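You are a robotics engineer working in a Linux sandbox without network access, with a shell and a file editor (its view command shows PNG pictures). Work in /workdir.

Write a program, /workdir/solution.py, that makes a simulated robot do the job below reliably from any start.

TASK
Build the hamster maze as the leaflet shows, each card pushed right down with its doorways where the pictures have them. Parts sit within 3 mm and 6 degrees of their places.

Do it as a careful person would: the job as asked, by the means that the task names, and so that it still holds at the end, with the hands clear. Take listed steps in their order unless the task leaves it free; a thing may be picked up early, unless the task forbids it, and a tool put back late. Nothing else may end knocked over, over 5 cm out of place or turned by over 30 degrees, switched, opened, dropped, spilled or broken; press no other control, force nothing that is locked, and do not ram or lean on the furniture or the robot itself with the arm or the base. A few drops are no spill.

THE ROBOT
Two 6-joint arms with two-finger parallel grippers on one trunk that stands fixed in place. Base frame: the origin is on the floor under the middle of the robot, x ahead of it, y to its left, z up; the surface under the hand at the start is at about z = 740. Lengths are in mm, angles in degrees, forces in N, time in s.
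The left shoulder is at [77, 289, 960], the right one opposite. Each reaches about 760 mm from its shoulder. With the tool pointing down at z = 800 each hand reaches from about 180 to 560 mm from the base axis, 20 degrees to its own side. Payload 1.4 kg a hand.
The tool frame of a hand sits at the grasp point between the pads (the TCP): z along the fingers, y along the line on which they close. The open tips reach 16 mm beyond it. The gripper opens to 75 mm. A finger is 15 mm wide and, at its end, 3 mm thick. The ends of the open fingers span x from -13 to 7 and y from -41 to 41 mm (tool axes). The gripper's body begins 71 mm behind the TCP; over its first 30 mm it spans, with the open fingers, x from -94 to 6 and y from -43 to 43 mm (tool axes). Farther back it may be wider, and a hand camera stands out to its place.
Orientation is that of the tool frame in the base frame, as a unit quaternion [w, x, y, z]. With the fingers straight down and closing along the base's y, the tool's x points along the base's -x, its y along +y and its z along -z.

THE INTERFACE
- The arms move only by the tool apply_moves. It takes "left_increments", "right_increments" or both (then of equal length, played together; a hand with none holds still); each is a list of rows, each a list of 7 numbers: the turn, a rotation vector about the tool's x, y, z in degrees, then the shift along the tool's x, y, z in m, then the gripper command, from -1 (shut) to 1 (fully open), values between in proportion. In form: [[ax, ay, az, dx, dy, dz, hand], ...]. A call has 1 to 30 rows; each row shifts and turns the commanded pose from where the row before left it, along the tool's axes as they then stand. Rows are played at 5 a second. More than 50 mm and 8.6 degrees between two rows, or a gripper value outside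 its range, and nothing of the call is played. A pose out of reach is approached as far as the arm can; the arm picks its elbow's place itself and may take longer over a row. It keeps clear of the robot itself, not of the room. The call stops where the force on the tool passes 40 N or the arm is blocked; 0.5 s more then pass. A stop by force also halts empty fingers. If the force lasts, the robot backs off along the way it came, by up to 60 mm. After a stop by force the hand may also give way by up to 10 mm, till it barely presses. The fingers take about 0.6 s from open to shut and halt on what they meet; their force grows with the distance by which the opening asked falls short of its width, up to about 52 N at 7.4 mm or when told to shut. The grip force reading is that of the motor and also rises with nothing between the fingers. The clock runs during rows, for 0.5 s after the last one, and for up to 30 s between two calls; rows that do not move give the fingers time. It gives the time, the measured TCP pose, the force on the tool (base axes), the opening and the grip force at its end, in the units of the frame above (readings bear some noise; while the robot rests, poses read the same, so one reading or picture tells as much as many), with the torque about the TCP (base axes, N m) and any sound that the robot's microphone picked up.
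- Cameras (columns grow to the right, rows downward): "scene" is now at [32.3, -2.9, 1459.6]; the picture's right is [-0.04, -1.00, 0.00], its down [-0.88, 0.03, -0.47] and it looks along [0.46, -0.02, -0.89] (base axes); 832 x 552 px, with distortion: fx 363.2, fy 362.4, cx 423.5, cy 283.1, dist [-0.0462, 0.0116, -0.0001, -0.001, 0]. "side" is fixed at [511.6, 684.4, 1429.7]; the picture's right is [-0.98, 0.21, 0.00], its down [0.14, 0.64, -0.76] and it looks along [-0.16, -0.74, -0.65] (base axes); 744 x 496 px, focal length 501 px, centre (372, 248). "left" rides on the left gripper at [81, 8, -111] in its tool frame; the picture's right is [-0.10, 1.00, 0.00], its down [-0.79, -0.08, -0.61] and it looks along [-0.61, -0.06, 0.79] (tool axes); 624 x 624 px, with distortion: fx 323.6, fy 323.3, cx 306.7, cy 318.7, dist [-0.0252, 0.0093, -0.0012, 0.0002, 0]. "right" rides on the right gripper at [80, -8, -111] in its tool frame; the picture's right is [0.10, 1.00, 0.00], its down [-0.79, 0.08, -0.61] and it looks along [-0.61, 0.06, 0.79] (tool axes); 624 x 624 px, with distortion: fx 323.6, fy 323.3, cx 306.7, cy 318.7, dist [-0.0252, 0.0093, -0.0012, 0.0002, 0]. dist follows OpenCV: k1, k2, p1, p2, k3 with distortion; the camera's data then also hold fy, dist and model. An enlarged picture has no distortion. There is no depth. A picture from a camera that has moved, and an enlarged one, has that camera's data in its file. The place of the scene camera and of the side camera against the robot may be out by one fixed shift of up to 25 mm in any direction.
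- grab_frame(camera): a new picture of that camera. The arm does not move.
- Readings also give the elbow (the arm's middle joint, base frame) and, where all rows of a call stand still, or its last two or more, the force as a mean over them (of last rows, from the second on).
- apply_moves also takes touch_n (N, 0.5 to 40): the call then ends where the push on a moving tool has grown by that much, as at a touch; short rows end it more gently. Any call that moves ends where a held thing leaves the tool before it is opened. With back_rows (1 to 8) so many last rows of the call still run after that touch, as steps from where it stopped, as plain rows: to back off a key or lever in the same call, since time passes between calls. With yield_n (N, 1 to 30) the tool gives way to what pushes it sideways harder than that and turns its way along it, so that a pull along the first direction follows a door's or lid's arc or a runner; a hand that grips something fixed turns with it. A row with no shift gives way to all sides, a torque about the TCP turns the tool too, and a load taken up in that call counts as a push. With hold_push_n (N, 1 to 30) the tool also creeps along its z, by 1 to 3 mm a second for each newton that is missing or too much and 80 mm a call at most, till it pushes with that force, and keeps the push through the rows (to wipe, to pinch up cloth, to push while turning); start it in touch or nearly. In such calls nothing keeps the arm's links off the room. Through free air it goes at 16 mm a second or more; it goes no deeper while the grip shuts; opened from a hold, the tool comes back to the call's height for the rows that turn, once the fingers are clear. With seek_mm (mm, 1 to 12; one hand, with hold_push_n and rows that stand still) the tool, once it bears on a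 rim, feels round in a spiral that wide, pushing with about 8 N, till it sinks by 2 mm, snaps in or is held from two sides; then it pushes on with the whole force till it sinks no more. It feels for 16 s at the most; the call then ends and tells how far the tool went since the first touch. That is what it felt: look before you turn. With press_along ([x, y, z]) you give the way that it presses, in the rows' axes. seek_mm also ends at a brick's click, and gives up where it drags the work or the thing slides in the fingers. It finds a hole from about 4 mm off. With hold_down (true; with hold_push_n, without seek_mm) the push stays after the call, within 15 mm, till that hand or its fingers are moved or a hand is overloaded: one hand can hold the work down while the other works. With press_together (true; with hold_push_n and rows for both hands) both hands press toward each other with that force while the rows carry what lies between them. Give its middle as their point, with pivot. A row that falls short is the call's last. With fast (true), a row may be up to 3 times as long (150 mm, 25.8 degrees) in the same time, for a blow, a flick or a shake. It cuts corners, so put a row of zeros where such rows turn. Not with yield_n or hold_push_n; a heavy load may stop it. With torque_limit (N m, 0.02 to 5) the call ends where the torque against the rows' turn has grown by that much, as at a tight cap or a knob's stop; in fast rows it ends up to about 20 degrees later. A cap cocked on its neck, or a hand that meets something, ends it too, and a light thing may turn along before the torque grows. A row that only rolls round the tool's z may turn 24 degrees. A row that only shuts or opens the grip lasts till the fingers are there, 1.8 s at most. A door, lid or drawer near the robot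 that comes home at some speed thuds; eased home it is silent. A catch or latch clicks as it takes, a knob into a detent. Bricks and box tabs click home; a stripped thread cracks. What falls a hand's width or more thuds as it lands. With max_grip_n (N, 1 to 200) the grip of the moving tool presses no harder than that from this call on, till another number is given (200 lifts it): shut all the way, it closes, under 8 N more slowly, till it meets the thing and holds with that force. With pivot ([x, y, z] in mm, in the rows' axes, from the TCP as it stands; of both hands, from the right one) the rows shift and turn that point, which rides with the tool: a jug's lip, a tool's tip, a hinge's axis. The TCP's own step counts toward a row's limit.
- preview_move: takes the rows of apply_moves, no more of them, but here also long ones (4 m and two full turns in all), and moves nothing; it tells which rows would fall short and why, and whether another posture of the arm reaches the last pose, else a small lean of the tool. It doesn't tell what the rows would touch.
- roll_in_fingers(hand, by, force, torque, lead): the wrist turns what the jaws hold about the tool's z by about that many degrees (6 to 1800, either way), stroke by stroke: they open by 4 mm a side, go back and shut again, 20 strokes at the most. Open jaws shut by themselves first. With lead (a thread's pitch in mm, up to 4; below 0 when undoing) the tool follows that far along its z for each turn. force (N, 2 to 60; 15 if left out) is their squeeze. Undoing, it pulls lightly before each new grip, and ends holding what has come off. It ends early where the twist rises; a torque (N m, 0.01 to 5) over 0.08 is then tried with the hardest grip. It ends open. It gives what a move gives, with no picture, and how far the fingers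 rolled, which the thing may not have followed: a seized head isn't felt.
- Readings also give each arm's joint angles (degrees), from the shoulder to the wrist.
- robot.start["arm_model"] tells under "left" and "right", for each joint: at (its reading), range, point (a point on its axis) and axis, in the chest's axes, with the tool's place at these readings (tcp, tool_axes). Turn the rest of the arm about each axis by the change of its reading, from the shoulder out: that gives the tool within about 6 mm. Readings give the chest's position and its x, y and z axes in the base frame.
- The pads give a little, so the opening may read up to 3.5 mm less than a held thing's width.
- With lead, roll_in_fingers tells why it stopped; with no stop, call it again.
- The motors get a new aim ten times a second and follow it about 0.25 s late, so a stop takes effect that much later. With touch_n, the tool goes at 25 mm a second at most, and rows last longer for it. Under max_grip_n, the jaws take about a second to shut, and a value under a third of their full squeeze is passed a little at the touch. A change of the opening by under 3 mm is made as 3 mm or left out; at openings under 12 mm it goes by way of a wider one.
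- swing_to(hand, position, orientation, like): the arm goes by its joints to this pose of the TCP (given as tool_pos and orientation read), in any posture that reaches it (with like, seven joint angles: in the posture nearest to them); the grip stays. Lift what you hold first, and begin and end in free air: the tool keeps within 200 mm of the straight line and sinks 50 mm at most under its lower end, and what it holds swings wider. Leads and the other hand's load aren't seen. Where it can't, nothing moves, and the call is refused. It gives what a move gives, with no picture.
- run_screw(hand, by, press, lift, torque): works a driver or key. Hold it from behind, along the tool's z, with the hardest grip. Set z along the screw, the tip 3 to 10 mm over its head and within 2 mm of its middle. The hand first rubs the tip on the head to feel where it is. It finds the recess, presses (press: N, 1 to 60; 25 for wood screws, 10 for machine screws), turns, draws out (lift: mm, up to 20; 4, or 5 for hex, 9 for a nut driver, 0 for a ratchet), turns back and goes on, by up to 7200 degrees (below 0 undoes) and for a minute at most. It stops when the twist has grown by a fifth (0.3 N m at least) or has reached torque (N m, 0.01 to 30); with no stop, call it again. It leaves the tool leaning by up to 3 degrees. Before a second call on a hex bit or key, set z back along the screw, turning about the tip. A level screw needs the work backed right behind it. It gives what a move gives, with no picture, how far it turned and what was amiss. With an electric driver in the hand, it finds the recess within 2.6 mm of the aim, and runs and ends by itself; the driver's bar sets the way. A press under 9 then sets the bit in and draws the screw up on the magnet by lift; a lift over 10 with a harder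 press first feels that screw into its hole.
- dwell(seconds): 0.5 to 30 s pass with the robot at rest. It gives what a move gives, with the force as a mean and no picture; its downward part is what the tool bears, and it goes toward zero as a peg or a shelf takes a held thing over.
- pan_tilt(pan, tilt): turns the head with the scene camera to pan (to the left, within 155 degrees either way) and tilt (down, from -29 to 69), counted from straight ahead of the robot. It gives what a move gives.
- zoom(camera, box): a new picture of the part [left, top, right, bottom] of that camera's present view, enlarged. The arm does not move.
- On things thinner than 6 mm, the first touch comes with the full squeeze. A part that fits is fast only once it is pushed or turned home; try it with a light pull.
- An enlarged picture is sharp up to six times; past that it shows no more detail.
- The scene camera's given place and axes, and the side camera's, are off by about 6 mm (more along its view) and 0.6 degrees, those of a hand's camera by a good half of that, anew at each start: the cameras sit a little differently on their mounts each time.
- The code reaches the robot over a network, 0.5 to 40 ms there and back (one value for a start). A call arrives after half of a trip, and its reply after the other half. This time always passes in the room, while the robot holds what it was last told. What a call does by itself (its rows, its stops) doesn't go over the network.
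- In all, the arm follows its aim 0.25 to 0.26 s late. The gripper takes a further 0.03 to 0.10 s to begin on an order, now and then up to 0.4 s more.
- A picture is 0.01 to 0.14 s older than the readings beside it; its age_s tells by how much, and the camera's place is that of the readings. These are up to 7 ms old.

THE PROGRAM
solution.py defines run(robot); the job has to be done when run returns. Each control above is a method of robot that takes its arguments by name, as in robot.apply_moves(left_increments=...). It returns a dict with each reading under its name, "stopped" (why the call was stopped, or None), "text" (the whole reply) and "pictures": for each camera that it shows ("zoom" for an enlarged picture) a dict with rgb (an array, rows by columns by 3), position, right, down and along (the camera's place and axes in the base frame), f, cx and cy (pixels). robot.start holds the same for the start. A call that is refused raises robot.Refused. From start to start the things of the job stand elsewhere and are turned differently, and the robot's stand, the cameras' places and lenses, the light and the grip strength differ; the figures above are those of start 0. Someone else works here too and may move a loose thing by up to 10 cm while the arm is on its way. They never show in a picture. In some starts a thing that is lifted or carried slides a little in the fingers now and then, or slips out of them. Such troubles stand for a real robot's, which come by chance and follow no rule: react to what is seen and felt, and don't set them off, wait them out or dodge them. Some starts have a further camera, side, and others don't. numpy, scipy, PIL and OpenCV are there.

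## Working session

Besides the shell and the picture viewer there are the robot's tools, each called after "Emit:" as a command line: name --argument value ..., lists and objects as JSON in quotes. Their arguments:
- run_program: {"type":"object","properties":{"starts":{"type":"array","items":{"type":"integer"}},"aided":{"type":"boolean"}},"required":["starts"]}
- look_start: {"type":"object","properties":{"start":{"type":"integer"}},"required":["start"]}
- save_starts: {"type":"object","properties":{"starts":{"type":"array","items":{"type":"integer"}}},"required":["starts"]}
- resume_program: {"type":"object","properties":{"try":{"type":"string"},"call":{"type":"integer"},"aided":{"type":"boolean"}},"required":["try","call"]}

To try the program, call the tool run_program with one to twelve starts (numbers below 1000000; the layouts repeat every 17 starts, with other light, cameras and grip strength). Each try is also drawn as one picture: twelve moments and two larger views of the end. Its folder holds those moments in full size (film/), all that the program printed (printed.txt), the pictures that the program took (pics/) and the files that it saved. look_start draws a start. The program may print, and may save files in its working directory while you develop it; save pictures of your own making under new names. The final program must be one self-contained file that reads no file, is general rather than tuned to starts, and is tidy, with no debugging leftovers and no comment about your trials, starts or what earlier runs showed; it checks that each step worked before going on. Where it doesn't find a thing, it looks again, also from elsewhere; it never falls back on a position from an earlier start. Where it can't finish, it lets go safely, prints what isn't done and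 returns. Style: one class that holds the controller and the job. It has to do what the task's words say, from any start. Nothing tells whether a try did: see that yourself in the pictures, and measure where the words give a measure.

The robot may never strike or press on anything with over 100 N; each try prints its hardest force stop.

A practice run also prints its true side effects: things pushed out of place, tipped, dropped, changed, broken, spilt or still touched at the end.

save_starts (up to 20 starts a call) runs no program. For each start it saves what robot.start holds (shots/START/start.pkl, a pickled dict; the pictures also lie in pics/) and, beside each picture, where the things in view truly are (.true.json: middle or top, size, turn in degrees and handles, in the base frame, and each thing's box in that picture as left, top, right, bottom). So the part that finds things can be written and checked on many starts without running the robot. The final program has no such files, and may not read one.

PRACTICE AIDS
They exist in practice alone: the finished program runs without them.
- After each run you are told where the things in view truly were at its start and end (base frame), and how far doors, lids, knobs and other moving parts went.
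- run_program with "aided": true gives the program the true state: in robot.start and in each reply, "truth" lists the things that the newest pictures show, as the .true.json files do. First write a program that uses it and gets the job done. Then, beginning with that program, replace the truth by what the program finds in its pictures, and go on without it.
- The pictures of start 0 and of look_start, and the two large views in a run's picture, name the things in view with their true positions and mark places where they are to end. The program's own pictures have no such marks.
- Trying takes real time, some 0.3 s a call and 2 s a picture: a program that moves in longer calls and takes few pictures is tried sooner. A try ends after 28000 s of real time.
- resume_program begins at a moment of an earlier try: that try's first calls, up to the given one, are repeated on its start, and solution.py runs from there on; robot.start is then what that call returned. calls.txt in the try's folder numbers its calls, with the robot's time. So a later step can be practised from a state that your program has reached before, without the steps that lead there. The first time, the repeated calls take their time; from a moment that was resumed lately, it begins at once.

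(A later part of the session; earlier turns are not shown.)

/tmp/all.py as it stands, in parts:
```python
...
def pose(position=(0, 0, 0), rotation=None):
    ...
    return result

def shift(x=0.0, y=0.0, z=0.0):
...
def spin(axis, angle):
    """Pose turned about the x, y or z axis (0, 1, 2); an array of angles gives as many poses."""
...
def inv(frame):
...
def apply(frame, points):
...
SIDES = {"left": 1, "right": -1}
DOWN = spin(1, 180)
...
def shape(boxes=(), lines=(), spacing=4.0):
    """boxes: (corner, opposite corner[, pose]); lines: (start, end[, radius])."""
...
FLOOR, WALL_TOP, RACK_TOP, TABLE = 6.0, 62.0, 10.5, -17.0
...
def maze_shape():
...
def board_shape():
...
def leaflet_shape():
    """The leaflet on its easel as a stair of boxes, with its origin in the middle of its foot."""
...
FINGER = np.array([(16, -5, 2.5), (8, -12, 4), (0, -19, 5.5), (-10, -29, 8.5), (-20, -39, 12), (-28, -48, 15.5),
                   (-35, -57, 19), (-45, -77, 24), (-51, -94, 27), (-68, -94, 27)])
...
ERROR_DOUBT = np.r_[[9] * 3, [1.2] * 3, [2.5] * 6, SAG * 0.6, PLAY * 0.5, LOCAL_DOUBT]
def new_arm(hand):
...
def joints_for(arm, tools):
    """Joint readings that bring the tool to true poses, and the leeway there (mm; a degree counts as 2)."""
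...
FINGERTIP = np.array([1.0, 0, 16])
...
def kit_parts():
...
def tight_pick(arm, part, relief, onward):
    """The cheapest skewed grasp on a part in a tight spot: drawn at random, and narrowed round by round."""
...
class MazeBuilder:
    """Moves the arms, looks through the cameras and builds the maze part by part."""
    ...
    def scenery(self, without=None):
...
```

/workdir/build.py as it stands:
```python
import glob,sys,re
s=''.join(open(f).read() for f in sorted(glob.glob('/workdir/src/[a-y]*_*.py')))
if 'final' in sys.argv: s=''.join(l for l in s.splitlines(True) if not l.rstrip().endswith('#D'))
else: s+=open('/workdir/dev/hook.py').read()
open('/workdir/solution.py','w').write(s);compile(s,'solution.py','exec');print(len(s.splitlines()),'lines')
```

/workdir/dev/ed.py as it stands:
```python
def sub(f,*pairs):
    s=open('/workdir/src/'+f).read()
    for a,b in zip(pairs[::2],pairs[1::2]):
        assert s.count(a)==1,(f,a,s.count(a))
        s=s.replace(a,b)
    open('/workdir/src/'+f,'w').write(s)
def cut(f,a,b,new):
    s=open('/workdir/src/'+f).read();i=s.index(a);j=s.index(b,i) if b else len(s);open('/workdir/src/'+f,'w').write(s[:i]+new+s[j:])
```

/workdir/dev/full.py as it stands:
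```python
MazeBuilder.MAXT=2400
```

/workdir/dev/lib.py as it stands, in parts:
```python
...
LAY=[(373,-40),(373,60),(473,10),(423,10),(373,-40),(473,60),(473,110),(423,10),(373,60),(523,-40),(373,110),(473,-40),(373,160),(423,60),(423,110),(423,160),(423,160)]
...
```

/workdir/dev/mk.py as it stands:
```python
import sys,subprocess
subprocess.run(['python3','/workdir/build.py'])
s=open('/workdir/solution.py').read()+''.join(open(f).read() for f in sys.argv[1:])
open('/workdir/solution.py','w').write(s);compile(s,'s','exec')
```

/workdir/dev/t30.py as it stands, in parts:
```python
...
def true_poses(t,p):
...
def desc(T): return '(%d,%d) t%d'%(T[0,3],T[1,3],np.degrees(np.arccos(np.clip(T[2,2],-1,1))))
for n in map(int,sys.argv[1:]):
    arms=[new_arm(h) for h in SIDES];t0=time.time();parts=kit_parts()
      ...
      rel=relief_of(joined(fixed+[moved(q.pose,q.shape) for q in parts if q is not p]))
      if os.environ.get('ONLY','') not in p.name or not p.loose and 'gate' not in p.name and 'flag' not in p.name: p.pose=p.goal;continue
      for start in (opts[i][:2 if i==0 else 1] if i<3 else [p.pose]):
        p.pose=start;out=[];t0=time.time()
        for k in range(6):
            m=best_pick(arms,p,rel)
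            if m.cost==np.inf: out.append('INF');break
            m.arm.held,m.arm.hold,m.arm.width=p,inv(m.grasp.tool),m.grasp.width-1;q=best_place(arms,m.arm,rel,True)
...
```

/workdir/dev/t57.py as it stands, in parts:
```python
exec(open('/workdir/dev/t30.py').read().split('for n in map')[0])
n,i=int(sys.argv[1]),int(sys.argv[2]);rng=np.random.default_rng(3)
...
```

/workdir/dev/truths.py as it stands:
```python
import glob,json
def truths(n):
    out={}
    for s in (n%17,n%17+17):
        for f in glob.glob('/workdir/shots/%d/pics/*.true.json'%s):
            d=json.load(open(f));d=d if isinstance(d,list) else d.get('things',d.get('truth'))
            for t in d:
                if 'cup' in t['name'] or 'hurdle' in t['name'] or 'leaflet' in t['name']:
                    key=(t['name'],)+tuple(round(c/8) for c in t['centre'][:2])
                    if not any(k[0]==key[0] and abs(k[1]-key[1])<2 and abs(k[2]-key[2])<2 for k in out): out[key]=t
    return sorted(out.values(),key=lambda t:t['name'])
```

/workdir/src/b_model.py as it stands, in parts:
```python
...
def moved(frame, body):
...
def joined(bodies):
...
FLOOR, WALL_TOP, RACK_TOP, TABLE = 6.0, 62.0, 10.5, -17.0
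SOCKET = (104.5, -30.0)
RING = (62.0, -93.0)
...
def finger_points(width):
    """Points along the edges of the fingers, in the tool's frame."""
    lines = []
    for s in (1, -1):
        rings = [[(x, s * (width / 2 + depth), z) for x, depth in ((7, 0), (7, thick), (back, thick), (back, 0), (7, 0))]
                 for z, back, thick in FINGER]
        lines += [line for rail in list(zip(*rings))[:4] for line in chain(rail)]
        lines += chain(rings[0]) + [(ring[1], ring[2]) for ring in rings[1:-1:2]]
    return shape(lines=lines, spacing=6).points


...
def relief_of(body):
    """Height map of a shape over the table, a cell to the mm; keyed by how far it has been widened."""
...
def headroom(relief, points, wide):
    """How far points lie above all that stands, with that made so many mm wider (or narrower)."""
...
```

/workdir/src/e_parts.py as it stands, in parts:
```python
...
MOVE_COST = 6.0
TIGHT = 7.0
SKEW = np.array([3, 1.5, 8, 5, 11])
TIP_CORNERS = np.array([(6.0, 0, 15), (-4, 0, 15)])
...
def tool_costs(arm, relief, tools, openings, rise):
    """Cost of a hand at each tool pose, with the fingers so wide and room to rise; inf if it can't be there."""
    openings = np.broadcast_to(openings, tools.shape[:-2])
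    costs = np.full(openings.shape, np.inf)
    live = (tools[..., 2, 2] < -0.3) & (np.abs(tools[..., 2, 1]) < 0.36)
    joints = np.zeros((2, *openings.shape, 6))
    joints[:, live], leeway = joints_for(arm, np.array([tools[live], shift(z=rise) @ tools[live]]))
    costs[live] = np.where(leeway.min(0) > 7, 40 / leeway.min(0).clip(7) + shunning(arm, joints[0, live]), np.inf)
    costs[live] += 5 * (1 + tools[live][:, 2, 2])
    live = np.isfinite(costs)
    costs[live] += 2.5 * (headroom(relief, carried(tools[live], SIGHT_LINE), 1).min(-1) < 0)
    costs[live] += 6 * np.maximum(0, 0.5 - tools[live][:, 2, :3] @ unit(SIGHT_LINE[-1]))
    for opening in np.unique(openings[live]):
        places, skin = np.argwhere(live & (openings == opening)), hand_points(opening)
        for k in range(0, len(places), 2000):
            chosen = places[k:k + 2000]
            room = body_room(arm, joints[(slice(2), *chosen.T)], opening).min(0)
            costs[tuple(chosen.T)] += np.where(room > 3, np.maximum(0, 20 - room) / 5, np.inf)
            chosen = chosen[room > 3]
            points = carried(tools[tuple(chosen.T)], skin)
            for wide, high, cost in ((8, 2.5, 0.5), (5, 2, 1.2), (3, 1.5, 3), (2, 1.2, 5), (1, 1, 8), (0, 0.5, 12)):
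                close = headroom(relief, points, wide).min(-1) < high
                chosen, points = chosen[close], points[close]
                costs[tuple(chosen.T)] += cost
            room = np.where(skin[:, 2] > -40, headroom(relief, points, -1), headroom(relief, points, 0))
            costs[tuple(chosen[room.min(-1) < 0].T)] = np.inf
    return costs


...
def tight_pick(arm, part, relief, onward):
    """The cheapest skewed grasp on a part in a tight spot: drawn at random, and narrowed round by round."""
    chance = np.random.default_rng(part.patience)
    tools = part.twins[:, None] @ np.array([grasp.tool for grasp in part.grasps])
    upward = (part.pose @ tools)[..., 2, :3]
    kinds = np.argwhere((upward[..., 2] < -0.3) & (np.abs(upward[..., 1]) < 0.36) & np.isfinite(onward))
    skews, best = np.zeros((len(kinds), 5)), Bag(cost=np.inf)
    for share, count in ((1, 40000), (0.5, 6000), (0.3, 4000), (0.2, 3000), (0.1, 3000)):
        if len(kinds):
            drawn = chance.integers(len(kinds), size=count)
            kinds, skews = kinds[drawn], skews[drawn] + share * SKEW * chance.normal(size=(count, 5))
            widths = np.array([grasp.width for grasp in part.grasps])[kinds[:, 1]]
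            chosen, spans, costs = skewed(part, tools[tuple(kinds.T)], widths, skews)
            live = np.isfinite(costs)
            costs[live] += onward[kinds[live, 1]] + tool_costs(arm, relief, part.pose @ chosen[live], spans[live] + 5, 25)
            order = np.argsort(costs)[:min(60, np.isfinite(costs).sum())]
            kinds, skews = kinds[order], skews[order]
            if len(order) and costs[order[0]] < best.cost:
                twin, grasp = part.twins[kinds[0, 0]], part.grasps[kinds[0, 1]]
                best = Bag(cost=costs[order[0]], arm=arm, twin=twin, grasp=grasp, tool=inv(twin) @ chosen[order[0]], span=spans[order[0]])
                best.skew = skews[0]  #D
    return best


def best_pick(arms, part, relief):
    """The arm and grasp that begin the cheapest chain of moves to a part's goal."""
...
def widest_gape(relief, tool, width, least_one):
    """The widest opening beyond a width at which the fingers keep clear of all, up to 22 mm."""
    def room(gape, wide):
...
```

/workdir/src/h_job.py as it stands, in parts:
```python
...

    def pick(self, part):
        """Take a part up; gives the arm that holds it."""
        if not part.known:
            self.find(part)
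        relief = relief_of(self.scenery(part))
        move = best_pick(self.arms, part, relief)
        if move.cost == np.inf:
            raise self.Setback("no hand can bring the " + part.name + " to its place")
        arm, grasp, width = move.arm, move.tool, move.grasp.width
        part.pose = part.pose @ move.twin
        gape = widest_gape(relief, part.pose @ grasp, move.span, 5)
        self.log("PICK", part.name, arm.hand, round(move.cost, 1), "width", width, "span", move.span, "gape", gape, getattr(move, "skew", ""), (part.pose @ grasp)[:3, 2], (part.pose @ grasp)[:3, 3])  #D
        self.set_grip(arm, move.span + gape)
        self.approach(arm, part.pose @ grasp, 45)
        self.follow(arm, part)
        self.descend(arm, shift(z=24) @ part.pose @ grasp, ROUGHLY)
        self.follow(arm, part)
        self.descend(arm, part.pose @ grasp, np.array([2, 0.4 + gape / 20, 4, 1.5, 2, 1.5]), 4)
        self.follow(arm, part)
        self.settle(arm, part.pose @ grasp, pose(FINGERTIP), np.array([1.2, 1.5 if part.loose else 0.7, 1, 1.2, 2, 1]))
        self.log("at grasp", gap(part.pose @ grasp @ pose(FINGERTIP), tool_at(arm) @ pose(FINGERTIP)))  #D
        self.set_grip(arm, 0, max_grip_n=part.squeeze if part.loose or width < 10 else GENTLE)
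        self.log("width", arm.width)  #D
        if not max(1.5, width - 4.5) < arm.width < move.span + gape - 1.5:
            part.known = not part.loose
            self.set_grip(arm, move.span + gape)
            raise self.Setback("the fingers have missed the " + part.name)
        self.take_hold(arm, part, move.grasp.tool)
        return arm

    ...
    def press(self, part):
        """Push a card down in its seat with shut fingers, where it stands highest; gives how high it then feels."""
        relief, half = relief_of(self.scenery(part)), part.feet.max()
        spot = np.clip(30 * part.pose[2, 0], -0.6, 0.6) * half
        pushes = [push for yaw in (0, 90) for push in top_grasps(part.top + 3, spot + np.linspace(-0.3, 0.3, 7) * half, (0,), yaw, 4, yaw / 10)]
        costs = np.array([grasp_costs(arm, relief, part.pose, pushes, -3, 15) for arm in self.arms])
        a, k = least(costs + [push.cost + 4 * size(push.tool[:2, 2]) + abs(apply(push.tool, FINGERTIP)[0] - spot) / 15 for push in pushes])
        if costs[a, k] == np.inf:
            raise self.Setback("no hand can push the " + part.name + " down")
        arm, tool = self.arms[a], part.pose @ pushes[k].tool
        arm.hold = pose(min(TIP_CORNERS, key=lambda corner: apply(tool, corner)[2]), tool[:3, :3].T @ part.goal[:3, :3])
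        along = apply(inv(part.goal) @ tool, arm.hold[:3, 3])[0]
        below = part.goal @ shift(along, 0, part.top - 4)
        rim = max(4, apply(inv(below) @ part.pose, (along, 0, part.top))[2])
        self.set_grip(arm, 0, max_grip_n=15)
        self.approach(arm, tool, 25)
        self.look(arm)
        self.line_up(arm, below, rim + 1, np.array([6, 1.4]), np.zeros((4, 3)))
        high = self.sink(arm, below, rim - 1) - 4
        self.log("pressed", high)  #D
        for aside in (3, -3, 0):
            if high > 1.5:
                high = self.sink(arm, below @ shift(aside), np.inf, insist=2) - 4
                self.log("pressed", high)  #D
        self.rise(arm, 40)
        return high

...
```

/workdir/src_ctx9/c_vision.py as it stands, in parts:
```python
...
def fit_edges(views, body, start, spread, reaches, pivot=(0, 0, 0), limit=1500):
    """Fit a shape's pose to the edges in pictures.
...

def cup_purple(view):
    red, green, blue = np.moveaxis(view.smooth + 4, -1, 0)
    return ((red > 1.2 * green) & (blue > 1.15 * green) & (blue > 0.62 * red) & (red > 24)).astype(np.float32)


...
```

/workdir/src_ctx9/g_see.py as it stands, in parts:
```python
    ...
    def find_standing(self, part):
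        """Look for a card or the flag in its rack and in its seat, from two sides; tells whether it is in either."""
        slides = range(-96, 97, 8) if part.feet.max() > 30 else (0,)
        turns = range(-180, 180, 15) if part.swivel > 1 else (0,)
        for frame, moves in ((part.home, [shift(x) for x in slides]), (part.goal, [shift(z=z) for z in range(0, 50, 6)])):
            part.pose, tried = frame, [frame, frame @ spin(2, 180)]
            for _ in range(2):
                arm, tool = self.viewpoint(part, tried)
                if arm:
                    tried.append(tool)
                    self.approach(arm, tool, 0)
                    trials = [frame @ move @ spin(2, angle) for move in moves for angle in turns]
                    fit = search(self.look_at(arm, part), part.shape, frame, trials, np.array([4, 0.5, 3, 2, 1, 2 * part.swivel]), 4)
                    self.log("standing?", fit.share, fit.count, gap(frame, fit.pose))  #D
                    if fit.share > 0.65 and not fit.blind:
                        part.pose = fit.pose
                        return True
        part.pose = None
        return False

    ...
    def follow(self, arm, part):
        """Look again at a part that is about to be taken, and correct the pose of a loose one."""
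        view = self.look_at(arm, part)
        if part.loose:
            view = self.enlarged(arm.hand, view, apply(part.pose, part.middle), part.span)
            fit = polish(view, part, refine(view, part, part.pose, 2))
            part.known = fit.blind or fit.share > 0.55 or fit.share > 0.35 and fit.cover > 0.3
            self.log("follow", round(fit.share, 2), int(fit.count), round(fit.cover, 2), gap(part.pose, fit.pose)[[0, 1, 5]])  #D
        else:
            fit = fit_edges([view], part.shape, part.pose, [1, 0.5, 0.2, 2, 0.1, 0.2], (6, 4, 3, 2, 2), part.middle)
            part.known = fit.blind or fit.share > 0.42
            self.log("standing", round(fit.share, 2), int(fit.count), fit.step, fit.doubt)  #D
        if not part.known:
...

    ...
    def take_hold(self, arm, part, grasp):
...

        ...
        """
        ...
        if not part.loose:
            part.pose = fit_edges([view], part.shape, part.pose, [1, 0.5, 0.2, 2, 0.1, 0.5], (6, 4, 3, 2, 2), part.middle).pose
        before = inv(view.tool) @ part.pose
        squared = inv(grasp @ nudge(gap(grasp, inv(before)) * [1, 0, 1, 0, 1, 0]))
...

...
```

View /tmp/a.png

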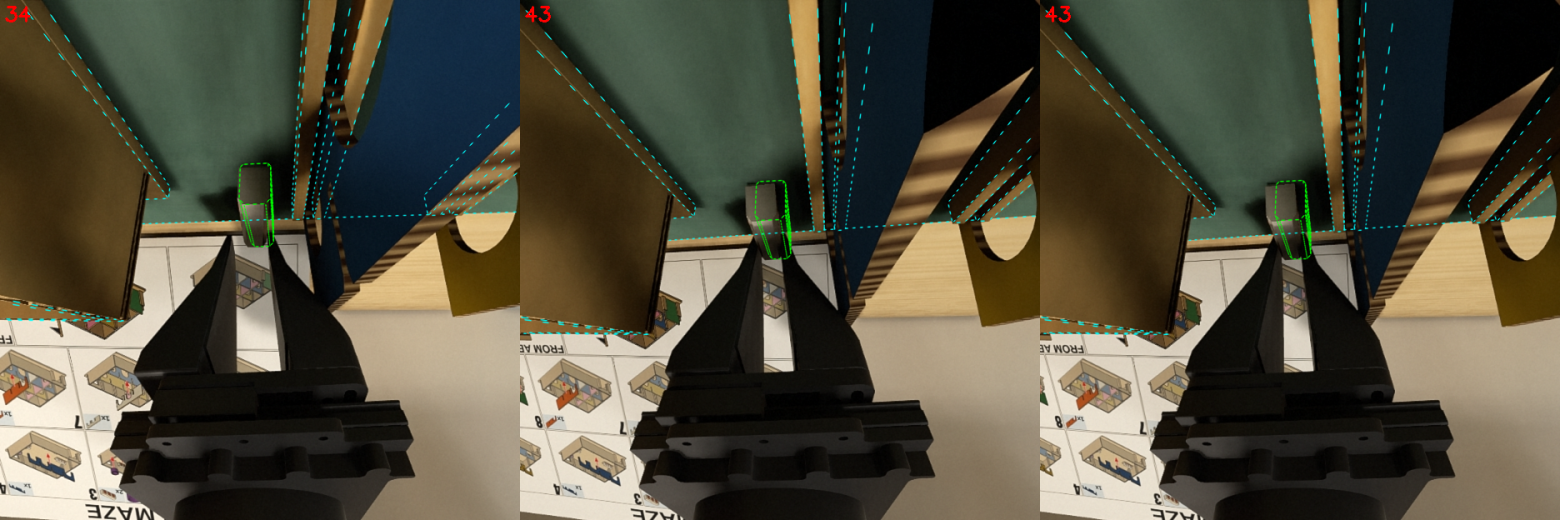

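```bash
cd /workdir; cat > dev/t60.py <<'E'
exec(open('/workdir/dev/lib.py').read())
parts=kit_parts();a=new_arm('left')
rng=np.random.default_rng(0);HX,HY=22,6
mid=np.array([123,167,9]);F=pose(mid)
faces=[np.array([(x,s*HY,z) for x in np.arange(-HX,HX+.1,2) for z in np.arange(-6,6.6,.5)]) for s in(1,-1)]
skin=np.array([(x,y,z) for x in np.arange(-HX,HX+.1,1) for y in(-HY,HY) for z in(-7,0,6.5)])
def inside(p): return np.minimum(np.minimum(16-p[...,2],7-p[...,0]),p[...,0]-np.interp(p[...,2],FINGER[::-1,0],FINGER[::-1,1]))
def sd(points, body):
    over = np.abs(np.einsum("...ni,nij->...nj", points[..., None, :] - body.middles, body.axes)) - body.halves
    return (np.linalg.norm(np.maximum(over, 0), axis=-1)+np.minimum(over.max(-1),0)).min(-1)
card=shape([((-106,188,-100),(136,260,56))]);rest=shape([((-96,-127,-100),(96,127,62)),((-100,182.6,-50),(130,200,10.5)),((-150,-300,-50),(150,300,0))])
from functools import lru_cache
hp=lru_cache(None)(hand_points)
def ev(a,q):
    x,reach,lean,roll,yaw=q
    T=shift(x,0,-reach)@spin(2,yaw)@spin(0,roll)@spin(1,lean)@DOWN@pose(-FINGERTIP)
    bite=min(inside(apply(inv(T),f)).max() for f in faces)
    s=apply(inv(T),skin);s=s[inside(s)>-1.5]
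    if not len(s): return -99,None
    lo,hi=s[:,1].min(),s[:,1].max();T=F@T@shift(0,(lo+hi)/2,0);w=round(hi-lo+5)
    j,lee=joints_for(a,np.array([T,shift(z=10)@T]))
    S=hp(w);pts=apply(T,S);c=sd(pts,card);d=sd(pts,rest);cam=S[:,0]>20
    return min(bite-2,(lee.min()-4)/2,c[~cam].min()+YIELD,c[cam].min()/1.5+YIELD,d.min()/1.5,(32-abs(yaw))/5)-.02*abs(yaw)-.02*abs(roll),np.array([bite,lee.min(),c[~cam].min(),c[cam].min(),d.min(),w])
YIELD=float(sys.argv[1])
for dx in(-15,0,15):
    a.base=inv(shift(523+dx,-40,757))
    sc=np.array([HX/2,2,10,10,15]);pop=[np.array([0,-1,-30,0,0])+sc*rng.normal(size=5) for _ in range(500)]
    for it in range(14):
        r=sorted(((ev(a,q),tuple(q)) for q in pop),key=lambda r:-r[0][0])[:12]
        pop=[np.array(q) for _,q in r]+[np.array(q)+sc*.5*.8**it*rng.normal(size=5) for _,q in r for _ in range(16)]
    print(YIELD,dx,'score %.2f'%r[0][0][0],'bite lee fing cam rest w',r[0][0][1],'x reach lean roll yaw',np.array(r[0][1])[:5],flush=True)
E
python3 dev/t60.py 0 > /tmp/o1 & python3 dev/t60.py 4 > /tmp/o2; wait; cat /tmp/o1 /tmp/o2
```

```text
0.0 -15 score 1.29 bite lee fing cam rest w [ 3.91  7.65  1.61 10.79  2.34 18.  ] x reach lean roll yaw [ 26.15  -3.25 -37.    12.4    1.11]
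0.0 0 score 0.79 bite lee fing cam rest w [ 3.09 11.08  1.01 28.43  1.51 18.  ] x reach lean roll yaw [-18.48  -4.16 -29.27   2.25   8.6 ]
0.0 15 score 0.60 bite lee fing cam rest w [ 2.88  7.84  0.82 25.41  1.21 18.  ] x reach lean roll yaw [-18.01  -4.81 -31.76   1.58   8.83]
4.0 -15 score 2.58 bite lee fing cam rest w [ 4.85 16.86 -1.26 28.44  4.11 18.  ] x reach lean roll yaw [-18.4   -2.28 -25.98   0.11   7.56]
4.0 0 score 2.42 bite lee fing cam rest w [ 4.59  9.84 -1.4  25.88  4.12 18.  ] x reach lean roll yaw [-18.2   -2.63 -27.49  -0.47   7.79]
4.0 15 score 1.99 bite lee fing cam rest w [ 4.22  9.64 -1.85 19.67  3.41 18.  ] x reach lean roll yaw [-17.46  -3.44 -30.78  -0.94   7.1 ]
```

```bash
cd /workdir; cat > /tmp/e.py <<'E'
exec(open('dev/ed.py').read())
sub('e_parts.py',
'''(1, 1, 8), (0, 0.5, 12)):''','''(1, 1, 8), (0, 0.5, BARRED)):''',
'''            room = np.where(skin[:, 2] > -40, headroom(relief, points, -1), headroom(relief, points, 0))
            costs[tuple(chosen[room.min(-1) < 0].T)] = np.inf
''','''            costs[tuple(chosen.T)] += (headroom(relief, points, 0) < 0.5).sum(-1)
''',
"TIGHT = 7.0\n","TIGHT, BARRED = 7.0, 100.0\n",
'''with the fingers so wide and room to rise; inf if it can't be there."""''','''with the fingers so wide and room to rise; from BARRED up it can't be there."""''',
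"((1, 40000), (0.5, 6000), (0.3, 4000), (0.2, 3000), (0.1, 3000))","((1, 30000), (0.5, 6000), (0.4, 4000), (0.25, 3000), (0.15, 3000), (0.1, 2000))")
sub('b_model.py',"return shape(lines=lines, spacing=6).points","return shape(lines=lines, spacing=3.8).points")
sub('h_job.py',"""        relief = relief_of(self.scenery(part))
        move = best_pick(self.arms, part, relief)
        if move.cost == np.inf:
""","""        move = best_pick(self.arms, part, relief_of(self.giving_way(part)))
        if move.cost >= BARRED:
""","widest_gape(relief, part.pose @ grasp, move.span, 5)","widest_gape(relief_of(self.scenery(part)), part.pose @ grasp, move.span, 5)",
"if costs[a, k] == np.inf:","if costs[a, k] >= BARRED:",
"""    def pick(self, part):
""",'''    def giving_way(self, part):
        """The scenery as the fingers meet it at a part: the cards beside a loose one tilt a little in their racks."""
        bodies = [self.maze, self.board, self.room]
        for other in self.parts:
            if other is not part and other.pose is not None:
                gives = part.loose and not other.done and other.feet.max() > 30
                side = np.sign(apply(inv(other.pose), part.pose[:3, 3])[1])
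                bodies.append(moved(other.pose @ shift(y=-2.5 * side * gives), other.shape))
        return joined(bodies)

    def pick(self, part):
''')
sub('g_see.py',"""            fit = fit_edges([view], part.shape, part.pose, [1, 0.5, 0.2, 2, 0.1, 0.2], (6, 4, 3, 2, 2), part.middle)
""","""            fit = fit_racked(view, part)
""","""            part.pose = fit_edges([view], part.shape, part.pose, [1, 0.5, 0.2, 2, 0.1, 0.5], (6, 4, 3, 2, 2), part.middle).pose
""","""            part.pose = fit_racked(view, part).pose
""",
"trials = [frame @ move @ spin(2, angle) for move in moves for angle in turns]","trials = [frame @ move @ spin(2, angle) @ spin(0, tilt) for move in moves for angle in turns for tilt in RACK_TILTS]")
sub('c_vision.py',"def cup_purple(view):",'''def fit_racked(view, part):
    """Fit a card or the flag in its rack, where it may lean to either side."""
    fits = [fit_edges([view], part.shape, part.pose @ spin(0, tilt), [1, 0.5, 0.2, 2, 0.1, 0.3], (6, 4, 3, 2, 2), part.middle)
            for tilt in RACK_TILTS]
    return max(fits, key=lambda fit: fit.share + 0.08 * (fit is fits[0]))


def cup_purple(view):''')
sub('b_model.py',"SOCKET = (104.5, -30.0)","RACK_TILTS = (0, -4.5, 4.5)\nSOCKET = (104.5, -30.0)")
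s=open('dev/t30.py').read()
s=s.replace("            m=best_pick(arms,p,rel)\n            if m.cost==np.inf:","            m=best_pick(arms,p,relief_of(MazeBuilder.giving_way(Bag(maze=fixed[0],board=fixed[1],room=fixed[2],parts=parts),p)))\n            if m.cost>=BARRED:")
s=s.replace("      if os.environ.get('ONLY','') not in p.name","      if os.environ.get('ONE') and i!=int(os.environ['ONE']) or os.environ.get('ONLY','') not in p.name")
s=s.replace("        p.pose=start;out=[];t0=time.time()","       for rep in range(int(os.environ.get('REP',1))):\n        if rep:\n            for a in arms: a.errors=new_arm(a.hand).errors+np.r_[ERROR_DOUBT[:12]*np.random.normal(size=12)*.7,np.zeros(18)]\n        p.pose=start;out=[];t0=time.time()")
s=s.replace("for k in range(6):","for k in range(int(os.environ.get('K',6))):")
open('dev/t30.py','w').write(s)
E
python3 /tmp/e.py; K=1 REP=8 ONE=2 python3 dev/t30.py 8 > /tmp/o1 & K=1 REP=8 ONE=2 python3 dev/t30.py 9 > /tmp/o2; wait; cat /tmp/o1 /tmp/o2
```

```text
8 left h (-176,86) t90 37.4 l w18 cl3 lean 10>10 sk[ -3.7  -2.    3.1  -3.3 -25.9] 22.5 (6,328) t90 38s
8 left h (-176,86) t90 32.1 l w18 cl4 lean -7>0 sk[ 6.5 -3.   0.   7.2 -3. ] 22.6 (8,337) t90 36s
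8 left h (-176,86) t90 33.1 l w18 cl3 lean -5>0 sk[ 6.7 -2.1 -2.   6.1 -4.3] 22.7 (8,337) t90 36s
8 left h (-176,86) t90 INF 23s
8 left h (-176,86) t90 43.4 l w18 cl2 lean 27>20 sk[ -6.5   0.1  -0.6 -10.  -24. ] 22.3 (6,328) t90 35s
8 left h (-176,86) t90 75.6 l w18 cl-2 lean 25>30 sk[ -2.2  -2.4   4.2  -0.6 -24.7] 23.9 (6,328) t90 31s
8 left h (-176,86) t90 33.3 r w44 cl3 lean 38>-19 sk[ -7.    1.2 -10.   12.3  -6.9] 12.9 (-42,10) t0 34s
8 left h (-176,86) t90 52.7 r w18 cl1 lean 8>0 sk[ -0.2  -2.5 -14.5  -3.7 -19.4] 23.9 (6,6) t90 37s
9 left h (123,167) t0 43.1 l w12 cl-2 lean 29>30 sk[-0.1 -2.6 -5.1  1.3 -5.2] 16.9 (-70,330) t0 30s
9 left h (123,167) t0 25.4 l w12 cl-1 lean 37>30 sk[ -0.9  -1.2 -10.4  -6.6  -9. ] 6.8 GOAL 18s
9 left h (123,167) t0 26.6 l w12 cl-1 lean 39>30 sk[ -1.6   0.3 -12.5  -8.3  -9.4] 6.9 GOAL 17s
9 left h (123,167) t0 INF 17s
9 left h (123,167) t0 26.7 l w12 cl0 lean 40>30 sk[ -3.2   0.1 -12.5  -8.6  -9.4] 7.0 GOAL 18s
9 left h (123,167) t0 47.2 l w12 cl-2 lean 29>30 sk[ 0.3 -1.2 -4.7  0.3 -9. ] 18.1 (-70,330) t0 29s
9 left h (123,167) t0 26.3 l w12 cl0 lean 39>30 sk[ -3.2   0.2 -12.5  -8.5  -9.4] 6.9 GOAL 17s
9 left h (123,167) t0 31.0 l w12 cl-2 lean 35>30 sk[-2.7  0.  -7.8 -5.2  0.7] 6.7 GOAL 16s
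```

```bash
cd /workdir; cat > dev/t61.py <<'E'
s=open('/workdir/dev/t30.py').read();exec(s[:s.index('for n in map')])
n=int(sys.argv[1]);i=int(sys.argv[2])
arms=[new_arm(h) for h in SIDES];parts=kit_parts()
for a in arms: a.base=inv(shift(*LAY[n],757))
T=[t for t in truths(n) if 'leaf' not in t['name']]
for p,t in zip(parts,T): p.pose=true_poses(t,np.array(t['centre'])-[*LAY[n],757])[0]
p=parts[i];G=Bag(maze=maze_shape(),board=board_shape(),room=moved(shift(205,40,TABLE),leaflet_shape()),parts=parts)
rel=relief_of(MazeBuilder.giving_way(G,p));on=np.array([g.cost for g in p.grasps])
for seed in range(int(sys.argv[3]),int(sys.argv[4])):
    rng=np.random.default_rng(seed)
    for a in arms: a.errors=new_arm(a.hand).errors+np.r_[ERROR_DOUBT[:12]*rng.normal(size=12)*.7,np.zeros(18)]
    out=[];t0=time.time()
    for p.patience in range(4):
        ms=[tight_pick(a,p,rel,on) for a in arms];m=min(ms,key=lambda m:m.cost);out.append('%.0f/%.0f'%(ms[0].cost,ms[1].cost))
        if m.cost<25: break
    print(seed,out,'%.0fs'%(time.time()-t0),flush=True)
E
python3 dev/t61.py 8 2 0 16 > /tmp/o1 & python3 dev/t61.py 9 2 0 16 > /tmp/o2; wait; cat /tmp/o1 /tmp/o2
```

```text
0 ['22/9'] 7s
1 ['17/137'] 7s
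2 ['16/19'] 6s
3 ['142/16'] 7s
4 ['140/134', '142/52', '141/43', '140/134'] 23s
5 ['12/133'] 7s
6 ['28/9'] 6s
7 ['14/inf'] 6s
8 ['11/16'] 8s
9 ['12/12'] 7s
10 ['12/31'] 8s
11 ['14/138'] 8s
12 ['13/9'] 7s
13 ['133/138', '50/139', '134/139', '134/139'] 30s
14 ['30/138', '29/139', '30/140', '27/139'] 31s
15 ['11/10'] 7s
0 ['25/156'] 7s
1 ['30/150', '21/149'] 12s
2 ['25/151'] 7s
3 ['15/149'] 7s
4 ['30/145', '125/144', '125/144', '125/144'] 29s
5 ['125/145', '32/145', '125/146', '125/144'] 28s
6 ['25/148', '125/148', '125/148', '125/146'] 29s
7 ['24/148'] 6s
8 ['125/140', '125/140', '125/141', '125/141'] 29s
9 ['125/140', '125/141', '125/140', '125/140'] 29s
10 ['125/148', '125/148', '125/148', '125/146'] 27s
11 ['125/145', '125/145', '125/145', '125/143'] 22s
12 ['30/154', '125/154', '125/154', '125/153'] 25s
13 ['15/147'] 6s
14 ['23/141'] 7s
15 ['125/145', '125/145', '125/145', '125/144'] 27s
```

```bash
cd /workdir; cat > /tmp/e.py <<'E'
exec(open('dev/ed.py').read())
sub('e_parts.py',
'''    upward = (part.pose @ tools)[..., 2, :3]
    kinds = np.argwhere((upward[..., 2] < -0.3) & (np.abs(upward[..., 1]) < 0.36) & np.isfinite(onward))
''','''    upward, leeway = (part.pose @ tools)[..., 2, :3], joints_for(arm, part.pose @ tools)[1]
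    kinds = np.argwhere((upward[..., 2] < -0.5) & (np.abs(upward[..., 1]) < 0.36) & (leeway > -25) & (onward < BARRED))
''',
'''            order = np.argsort(costs)[:min(60, np.isfinite(costs).sum())]
''','''            order = np.argsort(costs)[:np.isfinite(costs).sum()]
            order = order[np.sort(np.unique(kinds[order], axis=0, return_index=True)[1])][:round(10 + 40 * share)]
''',
"costs[tuple(chosen.T)] += (headroom(relief, points, 0) < 0.5).sum(-1)","costs[tuple(chosen.T)] += 4 * (headroom(relief, points, 2) < 0.5).sum(-1)")
E
python3 /tmp/e.py; python3 dev/t61.py 8 2 0 16 > /tmp/o1 & python3 dev/t61.py 9 2 0 16 > /tmp/o2; wait; cat /tmp/o1 /tmp/o2
```

```text
0 ['19/9'] 7s
1 ['18/50'] 8s
2 ['20/20'] 8s
3 ['181/15'] 7s
4 ['204/39', '197/38', '205/42', '198/159'] 32s
5 ['12/164'] 9s
6 ['26/9'] 9s
7 ['16/inf'] 7s
8 ['11/19'] 9s
9 ['12/11'] 9s
10 ['11/29'] 9s
11 ['15/168'] 9s
12 ['14/9'] 9s
13 ['37/169', '39/169', '145/163', '147/171'] 34s
14 ['29/221', '29/230', '29/217', '33/227'] 33s
15 ['12/11'] 8s
0 ['19/inf'] 6s
1 ['22/inf'] 6s
2 ['20/inf'] 6s
3 ['13/inf'] 7s
4 ['20/inf'] 7s
5 ['21/inf'] 7s
6 ['23/inf'] 7s
7 ['23/inf'] 8s
8 ['25/inf'] 7s
9 ['26/inf', '28/inf', '24/inf'] 24s
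10 ['24/inf'] 8s
11 ['22/inf'] 7s
12 ['23/inf'] 9s
13 ['13/inf'] 7s
14 ['16/inf'] 7s
15 ['24/inf'] 8s
```

```bash
cd /workdir; echo "MazeBuilder.MAXT=3300;MazeBuilder.MAXSET=5" > dev/full.py; python3 dev/mk.py dev/full.py
```

```text
2036 lines
```

Emit:
run_program --starts '[77,127,45,46,47,48,49,50]' --aided true

```text
start 77: the program ran to its end; ended at 1120 s after 636 calls; force stops 0; side effects: none; picture: runs/035_start77/film.png
truly, at the start (base frame, mm): striped hurdle middle [461.0, 237.0, 766.0], turned 175.0 degrees; striped hurdle middle [646.0, 127.0, 766.0], turned 180.0 degrees; purple treat cup middle [495.0, 374.0, 751.0], turned 180.0 degrees; blue maze card middle [538.0, 150.0, 785.0], turned 0.0 degrees; yellow maze card middle [538.0, 212.0, 785.0], turned 0.0 degrees; pink maze card middle [558.0, -272.0, 785.0], turned 0.0 degrees; white maze card middle [558.0, -324.0, 785.0], turned 0.0 degrees; orange maze card middle [558.0, -220.0, 785.0], turned 0.0 degrees; green start gate middle [598.0, -385.0, 795.0], turned -90.0 degrees; red goal gate middle [523.0, -385.0, 795.0], turned -90.0 degrees; black maze flag middle [623.0, 287.0, 814.0], turned -90.0 degrees
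truly, at the end (base frame, mm): striped hurdle middle [524.0, 54.0, 772.0], turned 90.0 degrees; striped hurdle middle [524.0, -132.0, 772.0], turned -90.0 degrees; purple treat cup middle [585.0, -132.0, 774.0], turned -165.0 degrees; blue maze card middle [492.0, -40.0, 791.0], turned -90.0 degrees; yellow maze card middle [554.0, -40.0, 791.0], turned -90.0 degrees; pink maze card middle [523.0, 22.0, 791.0], turned 0.0 degrees; white maze card middle [523.0, -40.0, 791.0], turned 0.0 degrees; orange maze card middle [523.0, -102.0, 791.0], turned 0.0 degrees; green start gate middle [425.0, 53.0, 801.0], turned -90.0 degrees; red goal gate middle [621.0, -133.0, 801.0], turned -90.0 degrees; black maze flag middle [628.0, -90.0, 820.0], turned -89.0 degrees
The maze is built.
real 1582 cpu 214 {'apply_moves': 957, 'grab_frame': 140, 'pan_tilt': 15, 'dwell': 13, 'zoom': 50, 'swing_to': 94}

start 127: the program ran to its end; ended at 1517 s after 856 calls; force stops 0; side effects: none; picture: runs/035_start127/film.png
truly, at the start (base frame, mm): striped hurdle middle [391.0, 406.0, 766.0], turned -110.0 degrees; striped hurdle middle [205.0, 143.0, 746.0], turned 64.0 degrees; purple treat cup middle [206.0, 304.0, 755.0], turned -91.0 degrees; blue maze card middle [388.0, 250.0, 785.0], turned 0.0 degrees; yellow maze card middle [388.0, 312.0, 785.0], turned 0.0 degrees; pink maze card middle [408.0, -172.0, 785.0], turned 0.0 degrees; white maze card middle [408.0, -224.0, 785.0], turned 0.0 degrees; orange maze card middle [408.0, -120.0, 785.0], turned 0.0 degrees; green start gate middle [448.0, -285.0, 795.0], turned -90.0 degrees; red goal gate middle [373.0, -285.0, 795.0], turned -90.0 degrees; black maze flag middle [473.0, 387.0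, 814.0], turned -90.0 degrees; maze base middle [373.0, 60.0, 788.0], turned -90.0 degrees; hamster maze kit board middle [373.0, 60.0, 758.0], turned -90.0 degrees; hamster maze leaflet middle [679.0, -18.0, 873.0], turned -92.0 degrees
truly, at the end (base frame, mm): striped hurdle middle [373.0, 153.0, 772.0], turned 90.0 degrees; striped hurdle middle [373.0, -33.0, 772.0], turned 90.0 degrees; purple treat cup middle [435.0, -32.0, 774.0], turned 23.0 degrees; blue maze card middle [342.0, 61.0, 791.0], turned -90.0 degrees; yellow maze card middle [404.0, 61.0, 791.0], turned -90.0 degrees; pink maze card middle [373.0, 122.0, 791.0], turned 0.0 degrees; white maze card middle [373.0, 61.0, 791.0], turned 0.0 degrees; orange maze card middle [374.0, -2.0, 791.0], turned 0.0 degrees; green start gate middle [275.0, 153.0, 801.0], turned -90.0 degrees; red goal gate middle [471.0, -32.0, 801.0], turned -90.0 degrees; black maze flag middle [478.0, 11.0, 820.0], turned -90.0 degrees
The maze is built.
real 2325 cpu 420 {'apply_moves': 1227, 'grab_frame': 181, 'pan_tilt': 77, 'dwell': 37, 'zoom': 95, 'swing_to': 160}

start 45: the program ran to its end; ended at 952 s after 555 calls; force stops 0; side effects: none; picture: runs/035_start45/film.png
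truly, at the start (base frame, mm): striped hurdle middle [390.0, 333.0, 766.0], turned 47.0 degrees; striped hurdle middle [338.0, 326.0, 766.0], turned 121.0 degrees; purple treat cup middle [298.0, 57.0, 755.0], turned 86.0 degrees; blue maze card middle [488.0, 150.0, 785.0], turned 0.0 degrees; yellow maze card middle [488.0, 212.0, 785.0], turned 0.0 degrees; pink maze card middle [508.0, -272.0, 785.0], turned 0.0 degrees; white maze card middle [508.0, -324.0, 785.0], turned 0.0 degrees; orange maze card middle [508.0, -220.0, 785.0], turned 0.0 degrees; green start gate middle [548.0, -385.0, 795.0], turned -90.0 degrees; red goal gate middle [473.0, -385.0, 795.0], turned -90.0 degrees; black maze flag middle [573.0, 287.0, 814.0], turned -90.0 degrees
truly, at the end (base frame, mm): striped hurdle middle [473.0, 54.0, 772.0], turned -90.0 degrees; striped hurdle middle [472.0, -132.0, 772.0], turned 90.0 degrees; purple treat cup middle [534.0, -133.0, 774.0], turned -90.0 degrees; blue maze card middle [442.0, -40.0, 791.0], turned -90.0 degrees; yellow maze card middle [504.0, -40.0, 791.0], turned -90.0 degrees; pink maze card middle [473.0, 22.0, 791.0], turned 0.0 degrees; white maze card middle [473.0, -40.0, 791.0], turned 0.0 degrees; orange maze card middle [474.0, -102.0, 791.0], turned 0.0 degrees; green start gate middle [374.0, 53.0, 801.0], turned -90.0 degrees; red goal gate middle [571.0, -133.0, 801.0], turned -90.0 degrees; black maze flag middle [578.0, -90.0, 820.0], turned -91.0 degrees
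The maze is built.
real 1379 cpu 153 {'apply_moves': 835, 'grab_frame': 130, 'pan_tilt': 17, 'dwell': 14, 'zoom': 39, 'swing_to': 90}

start 46: the program ran to its end; ended at 1286 s after 697 calls; force stops 0; side effects: none; picture: runs/035_start46/film.png
truly, at the start (base frame, mm): striped hurdle middle [225.0, 449.0, 766.0], turned 103.0 degrees; striped hurdle middle [377.0, 564.0, 746.0], turned 9.0 degrees; purple treat cup middle [236.0, 567.0, 755.0], turned 2.0 degrees; blue maze card middle [388.0, 350.0, 785.0], turned 0.0 degrees; yellow maze card middle [388.0, 412.0, 785.0], turned 0.0 degrees; pink maze card middle [408.0, -72.0, 785.0], turned 0.0 degrees; white maze card middle [408.0, -124.0, 785.0], turned 0.0 degrees; orange maze card middle [408.0, -20.0, 785.0], turned 0.0 degrees; green start gate middle [448.0, -185.0, 795.0], turned -90.0 degrees; red goal gate middle [373.0, -185.0, 795.0], turned -90.0 degrees; black maze flag middle [473.0, 487.0, 814.0], turned -90.0 degrees; maze base middle [373.0, 160.0, 788.0], turned -90.0 degrees; hamster maze kit board middle [373.0, 160.0, 758.0], turned -90.0 degrees
truly, at the end (base frame, mm): striped hurdle middle [373.0, 252.0, 772.0], turned -90.0 degrees; striped hurdle middle [374.0, 66.0, 772.0], turned 90.0 degrees; purple treat cup middle [436.0, 66.0, 774.0], turned -69.0 degrees; blue maze card middle [342.0, 160.0, 791.0], turned -90.0 degrees; yellow maze card middle [404.0, 160.0, 791.0], turned -90.0 degrees; pink maze card middle [373.0, 222.0, 791.0], turned 0.0 degrees; white maze card middle [372.0, 160.0, 791.0], turned 0.0 degrees; orange maze card middle [372.0, 98.0, 791.0], turned 0.0 degrees; green start gate middle [275.0, 253.0, 801.0],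 turned -90.0 degrees; red goal gate middle [471.0, 67.0, 801.0], turned -90.0 degrees; black maze flag middle [478.0, 110.0, 820.0], turned -90.0 degrees
The maze is built.
real 1899 cpu 284 {'apply_moves': 1135, 'grab_frame': 159, 'pan_tilt': 21, 'dwell': 14, 'zoom': 57, 'swing_to': 101}

start 47: the program ran to its end; ended at 889 s after 549 calls; force stops 0; side effects: none; picture: runs/035_start47/film.png
truly, at the start (base frame, mm): striped hurdle middle [275.0, 299.0, 766.0], turned -56.0 degrees; striped hurdle middle [369.0, 470.0, 749.0], turned -35.0 degrees; purple treat cup middle [406.0, 421.0, 768.0], turned -103.0 degrees; blue maze card middle [438.0, 250.0, 785.0], turned 0.0 degrees; yellow maze card middle [438.0, 312.0, 785.0], turned 0.0 degrees; pink maze card middle [458.0, -172.0, 785.0], turned 0.0 degrees; white maze card middle [458.0, -224.0, 785.0], turned 0.0 degrees; orange maze card middle [458.0, -120.0, 785.0], turned 0.0 degrees; green start gate middle [498.0, -285.0, 795.0], turned -90.0 degrees; red goal gate middle [423.0, -285.0, 795.0], turned -90.0 degrees; black maze flag middle [523.0, 387.0, 814.0], turned -90.0 degrees
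truly, at the end (base frame, mm): striped hurdle middle [423.0, -33.0, 772.0], turned -90.0 degrees; striped hurdle middle [423.0, 154.0, 772.0], turned 91.0 degrees; purple treat cup middle [486.0, -34.0, 774.0], turned -119.0 degrees; blue maze card middle [392.0, 60.0, 791.0], turned -90.0 degrees; yellow maze card middle [454.0, 60.0, 791.0], turned -90.0 degrees; pink maze card middle [423.0, 122.0, 791.0], turned 0.0 degrees; white maze card middle [423.0, 60.0, 791.0], turned 0.0 degrees; orange maze card middle [423.0, -1.0, 791.0], turned 0.0 degrees; green start gate middle [325.0, 153.0, 801.0], turned -90.0 degrees; red goal gate middle [522.0, -32.0, 801.0], turned -90.0 degrees; black maze flag middle [529.0, 10.0, 820.0], turned -89.0 degrees
The maze is built.
real 1368 cpu 133 {'apply_moves': 840, 'grab_frame': 129, 'pan_tilt': 31, 'dwell': 18, 'zoom': 38, 'swing_to': 114}

start 48: the program ran to its end; ended at 843 s after 525 calls; force stops 0; side effects: none; picture: runs/035_start48/film.png
truly, at the start (base frame, mm): striped hurdle middle [358.0, 427.0, 766.0], turned -61.0 degrees; striped hurdle middle [289.0, 284.0, 766.0], turned -112.0 degrees; purple treat cup middle [482.0, 519.0, 751.0], turned -179.0 degrees; blue maze card middle [438.0, 300.0, 785.0], turned 0.0 degrees; yellow maze card middle [438.0, 362.0, 785.0], turned 0.0 degrees; pink maze card middle [458.0, -122.0, 785.0], turned 0.0 degrees; white maze card middle [458.0, -174.0, 785.0], turned 0.0 degrees; orange maze card middle [458.0, -70.0, 785.0], turned 0.0 degrees; green start gate middle [498.0, -235.0, 795.0], turned -90.0 degrees; red goal gate middle [423.0, -235.0, 795.0], turned -90.0 degrees; black maze flag middle [523.0, 437.0, 814.0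], turned -90.0 degrees; maze base middle [423.0, 110.0, 788.0], turned -90.0 degrees; hamster maze kit board middle [423.0, 110.0, 758.0], turned -90.0 degrees
truly, at the end (base frame, mm): striped hurdle middle [423.0, 20.0, 774.0], turned -90.0 degrees; striped hurdle middle [423.0, 203.0, 772.0], turned -90.0 degrees; purple treat cup middle [487.0, 17.0, 774.0], turned -164.0 degrees; blue maze card middle [393.0, 110.0, 791.0], turned -90.0 degrees; yellow maze card middle [455.0, 110.0, 791.0], turned -90.0 degrees; pink maze card middle [423.0, 172.0, 791.0], turned 0.0 degrees; white maze card middle [423.0, 111.0, 791.0], turned 0.0 degrees; orange maze card middle [424.0, 49.0, 791.0], turned 0.0 degrees; green start gate middle [325.0, 204.0, 801.0], turned -90.0 degrees; red goal gate middle [522.0, 18.0, 801.0], turned -90.0 degrees; black maze flag middle [528.0, 61.0, 820.0], turned -91.0 degrees
The maze is built.
real 1337 cpu 146 {'apply_moves': 798, 'grab_frame': 126, 'pan_tilt': 25, 'dwell': 16, 'zoom': 36, 'swing_to': 81}

start 49: the program ran to its end; ended at 1173 s after 688 calls; force stops 0; side effects: none; picture: runs/035_start49/film.png
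truly, at the start (base frame, mm): striped hurdle middle [491.0, 527.0, 766.0], turned -106.0 degrees; striped hurdle middle [345.0, 540.0, 766.0], turned -5.0 degrees; purple treat cup middle [346.0, 470.0, 768.0], turned -33.0 degrees; blue maze card middle [438.0, 350.0, 785.0], turned 0.0 degrees; yellow maze card middle [438.0, 412.0, 785.0], turned 0.0 degrees; pink maze card middle [458.0, -72.0, 785.0], turned 0.0 degrees; white maze card middle [458.0, -124.0, 785.0], turned 0.0 degrees; orange maze card middle [458.0, -20.0, 785.0], turned 0.0 degrees; green start gate middle [498.0, -185.0, 795.0], turned -90.0 degrees; red goal gate middle [423.0, -185.0, 795.0], turned -90.0 degrees; black maze flag middle [523.0, 487.0, 814.0], turned -90.0 degrees; maze base middle [423.0, 160.0, 788.0], turned -90.0 degrees; hamster maze kit board middle [423.0, 160.0, 758.0], turned -90.0 degrees; hamster maze leaflet middle [691.0, 185.0, 873.0], turned -91.0 degrees
truly, at the end (base frame, mm): striped hurdle middle [423.0, 253.0, 772.0], turned 90.0 degrees; striped hurdle middle [423.0, 67.0, 772.0], turned -90.0 degrees; purple treat cup middle [485.0, 67.0, 774.0], turned -42.0 degrees; blue maze card middle [392.0, 160.0, 791.0], turned -90.0 degrees; yellow maze card middle [454.0, 160.0, 791.0], turned -90.0 degrees; pink maze card middle [423.0, 222.0, 791.0], turned 0.0 degrees; white maze card middle [423.0, 160.0, 791.0], turned 0.0 degrees; orange maze card middle [423.0, 98.0, 791.0], turned 0.0 degrees; green start gate middle [325.0, 253.0, 801.0], turned -90.0 degrees; red goal gate middle [521.0, 67.0, 801.0], turned -90.0 degrees; black maze flag middle [528.0, 111.0, 820.0], turned -90.0 degrees; maze base middle [423.0, 160.0, 788.0], turned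 -90.0 degrees
The maze is built.
real 1756 cpu 248 {'apply_moves': 981, 'grab_frame': 151, 'pan_tilt': 39, 'dwell': 18, 'zoom': 67, 'swing_to': 151}

start 50: the program ran to its end; ended at 908 s after 542 calls; force stops 0; side effects: none; picture: runs/035_start50/film.png
truly, at the start (base frame, mm): striped hurdle middle [413.0, 516.0, 766.0], turned 137.0 degrees; striped hurdle middle [471.0, 317.0, 766.0], turned -171.0 degrees; purple treat cup middle [270.0, 570.0, 751.0], turned -45.0 degrees; blue maze card middle [438.0, 350.0, 785.0], turned 0.0 degrees; yellow maze card middle [438.0, 412.0, 785.0], turned 0.0 degrees; pink maze card middle [458.0, -72.0, 785.0], turned 0.0 degrees; white maze card middle [458.0, -124.0, 785.0], turned 0.0 degrees; orange maze card middle [458.0, -20.0, 785.0], turned 0.0 degrees; green start gate middle [498.0, -185.0, 795.0], turned -90.0 degrees; red goal gate middle [423.0, -185.0, 795.0], turned -90.0 degrees; black maze flag middle [523.0, 487.0, 814.0], turned -90.0 degrees; maze base middle [423.0, 160.0, 788.0], turned -90.0 degrees; hamster maze kit board middle [423.0, 160.0, 758.0], turned -90.0 degrees
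truly, at the end (base frame, mm): striped hurdle middle [423.0, 68.0, 772.0], turned 90.0 degrees; striped hurdle middle [423.0, 253.0, 772.0], turned 90.0 degrees; purple treat cup middle [485.0, 66.0, 774.0], turned -172.0 degrees; blue maze card middle [392.0, 160.0, 791.0], turned -90.0 degrees; yellow maze card middle [454.0, 160.0, 791.0], turned -90.0 degrees; pink maze card middle [423.0, 222.0, 791.0], turned 0.0 degrees; white maze card middle [423.0, 160.0, 791.0], turned 0.0 degrees; orange maze card middle [422.0, 98.0, 791.0], turned 0.0 degrees; green start gate middle [325.0, 254.0, 801.0], turned -90.0 degrees; red goal gate middle [522.0, 67.0, 801.0], turned -90.0 degrees; black maze flag middle [528.0, 110.0, 820.0], turned -91.0 degrees
The maze is built.
real 1452 cpu 183 {'apply_moves': 834, 'grab_frame': 125, 'pan_tilt': 32, 'dwell': 20, 'zoom': 39, 'swing_to': 106}
```

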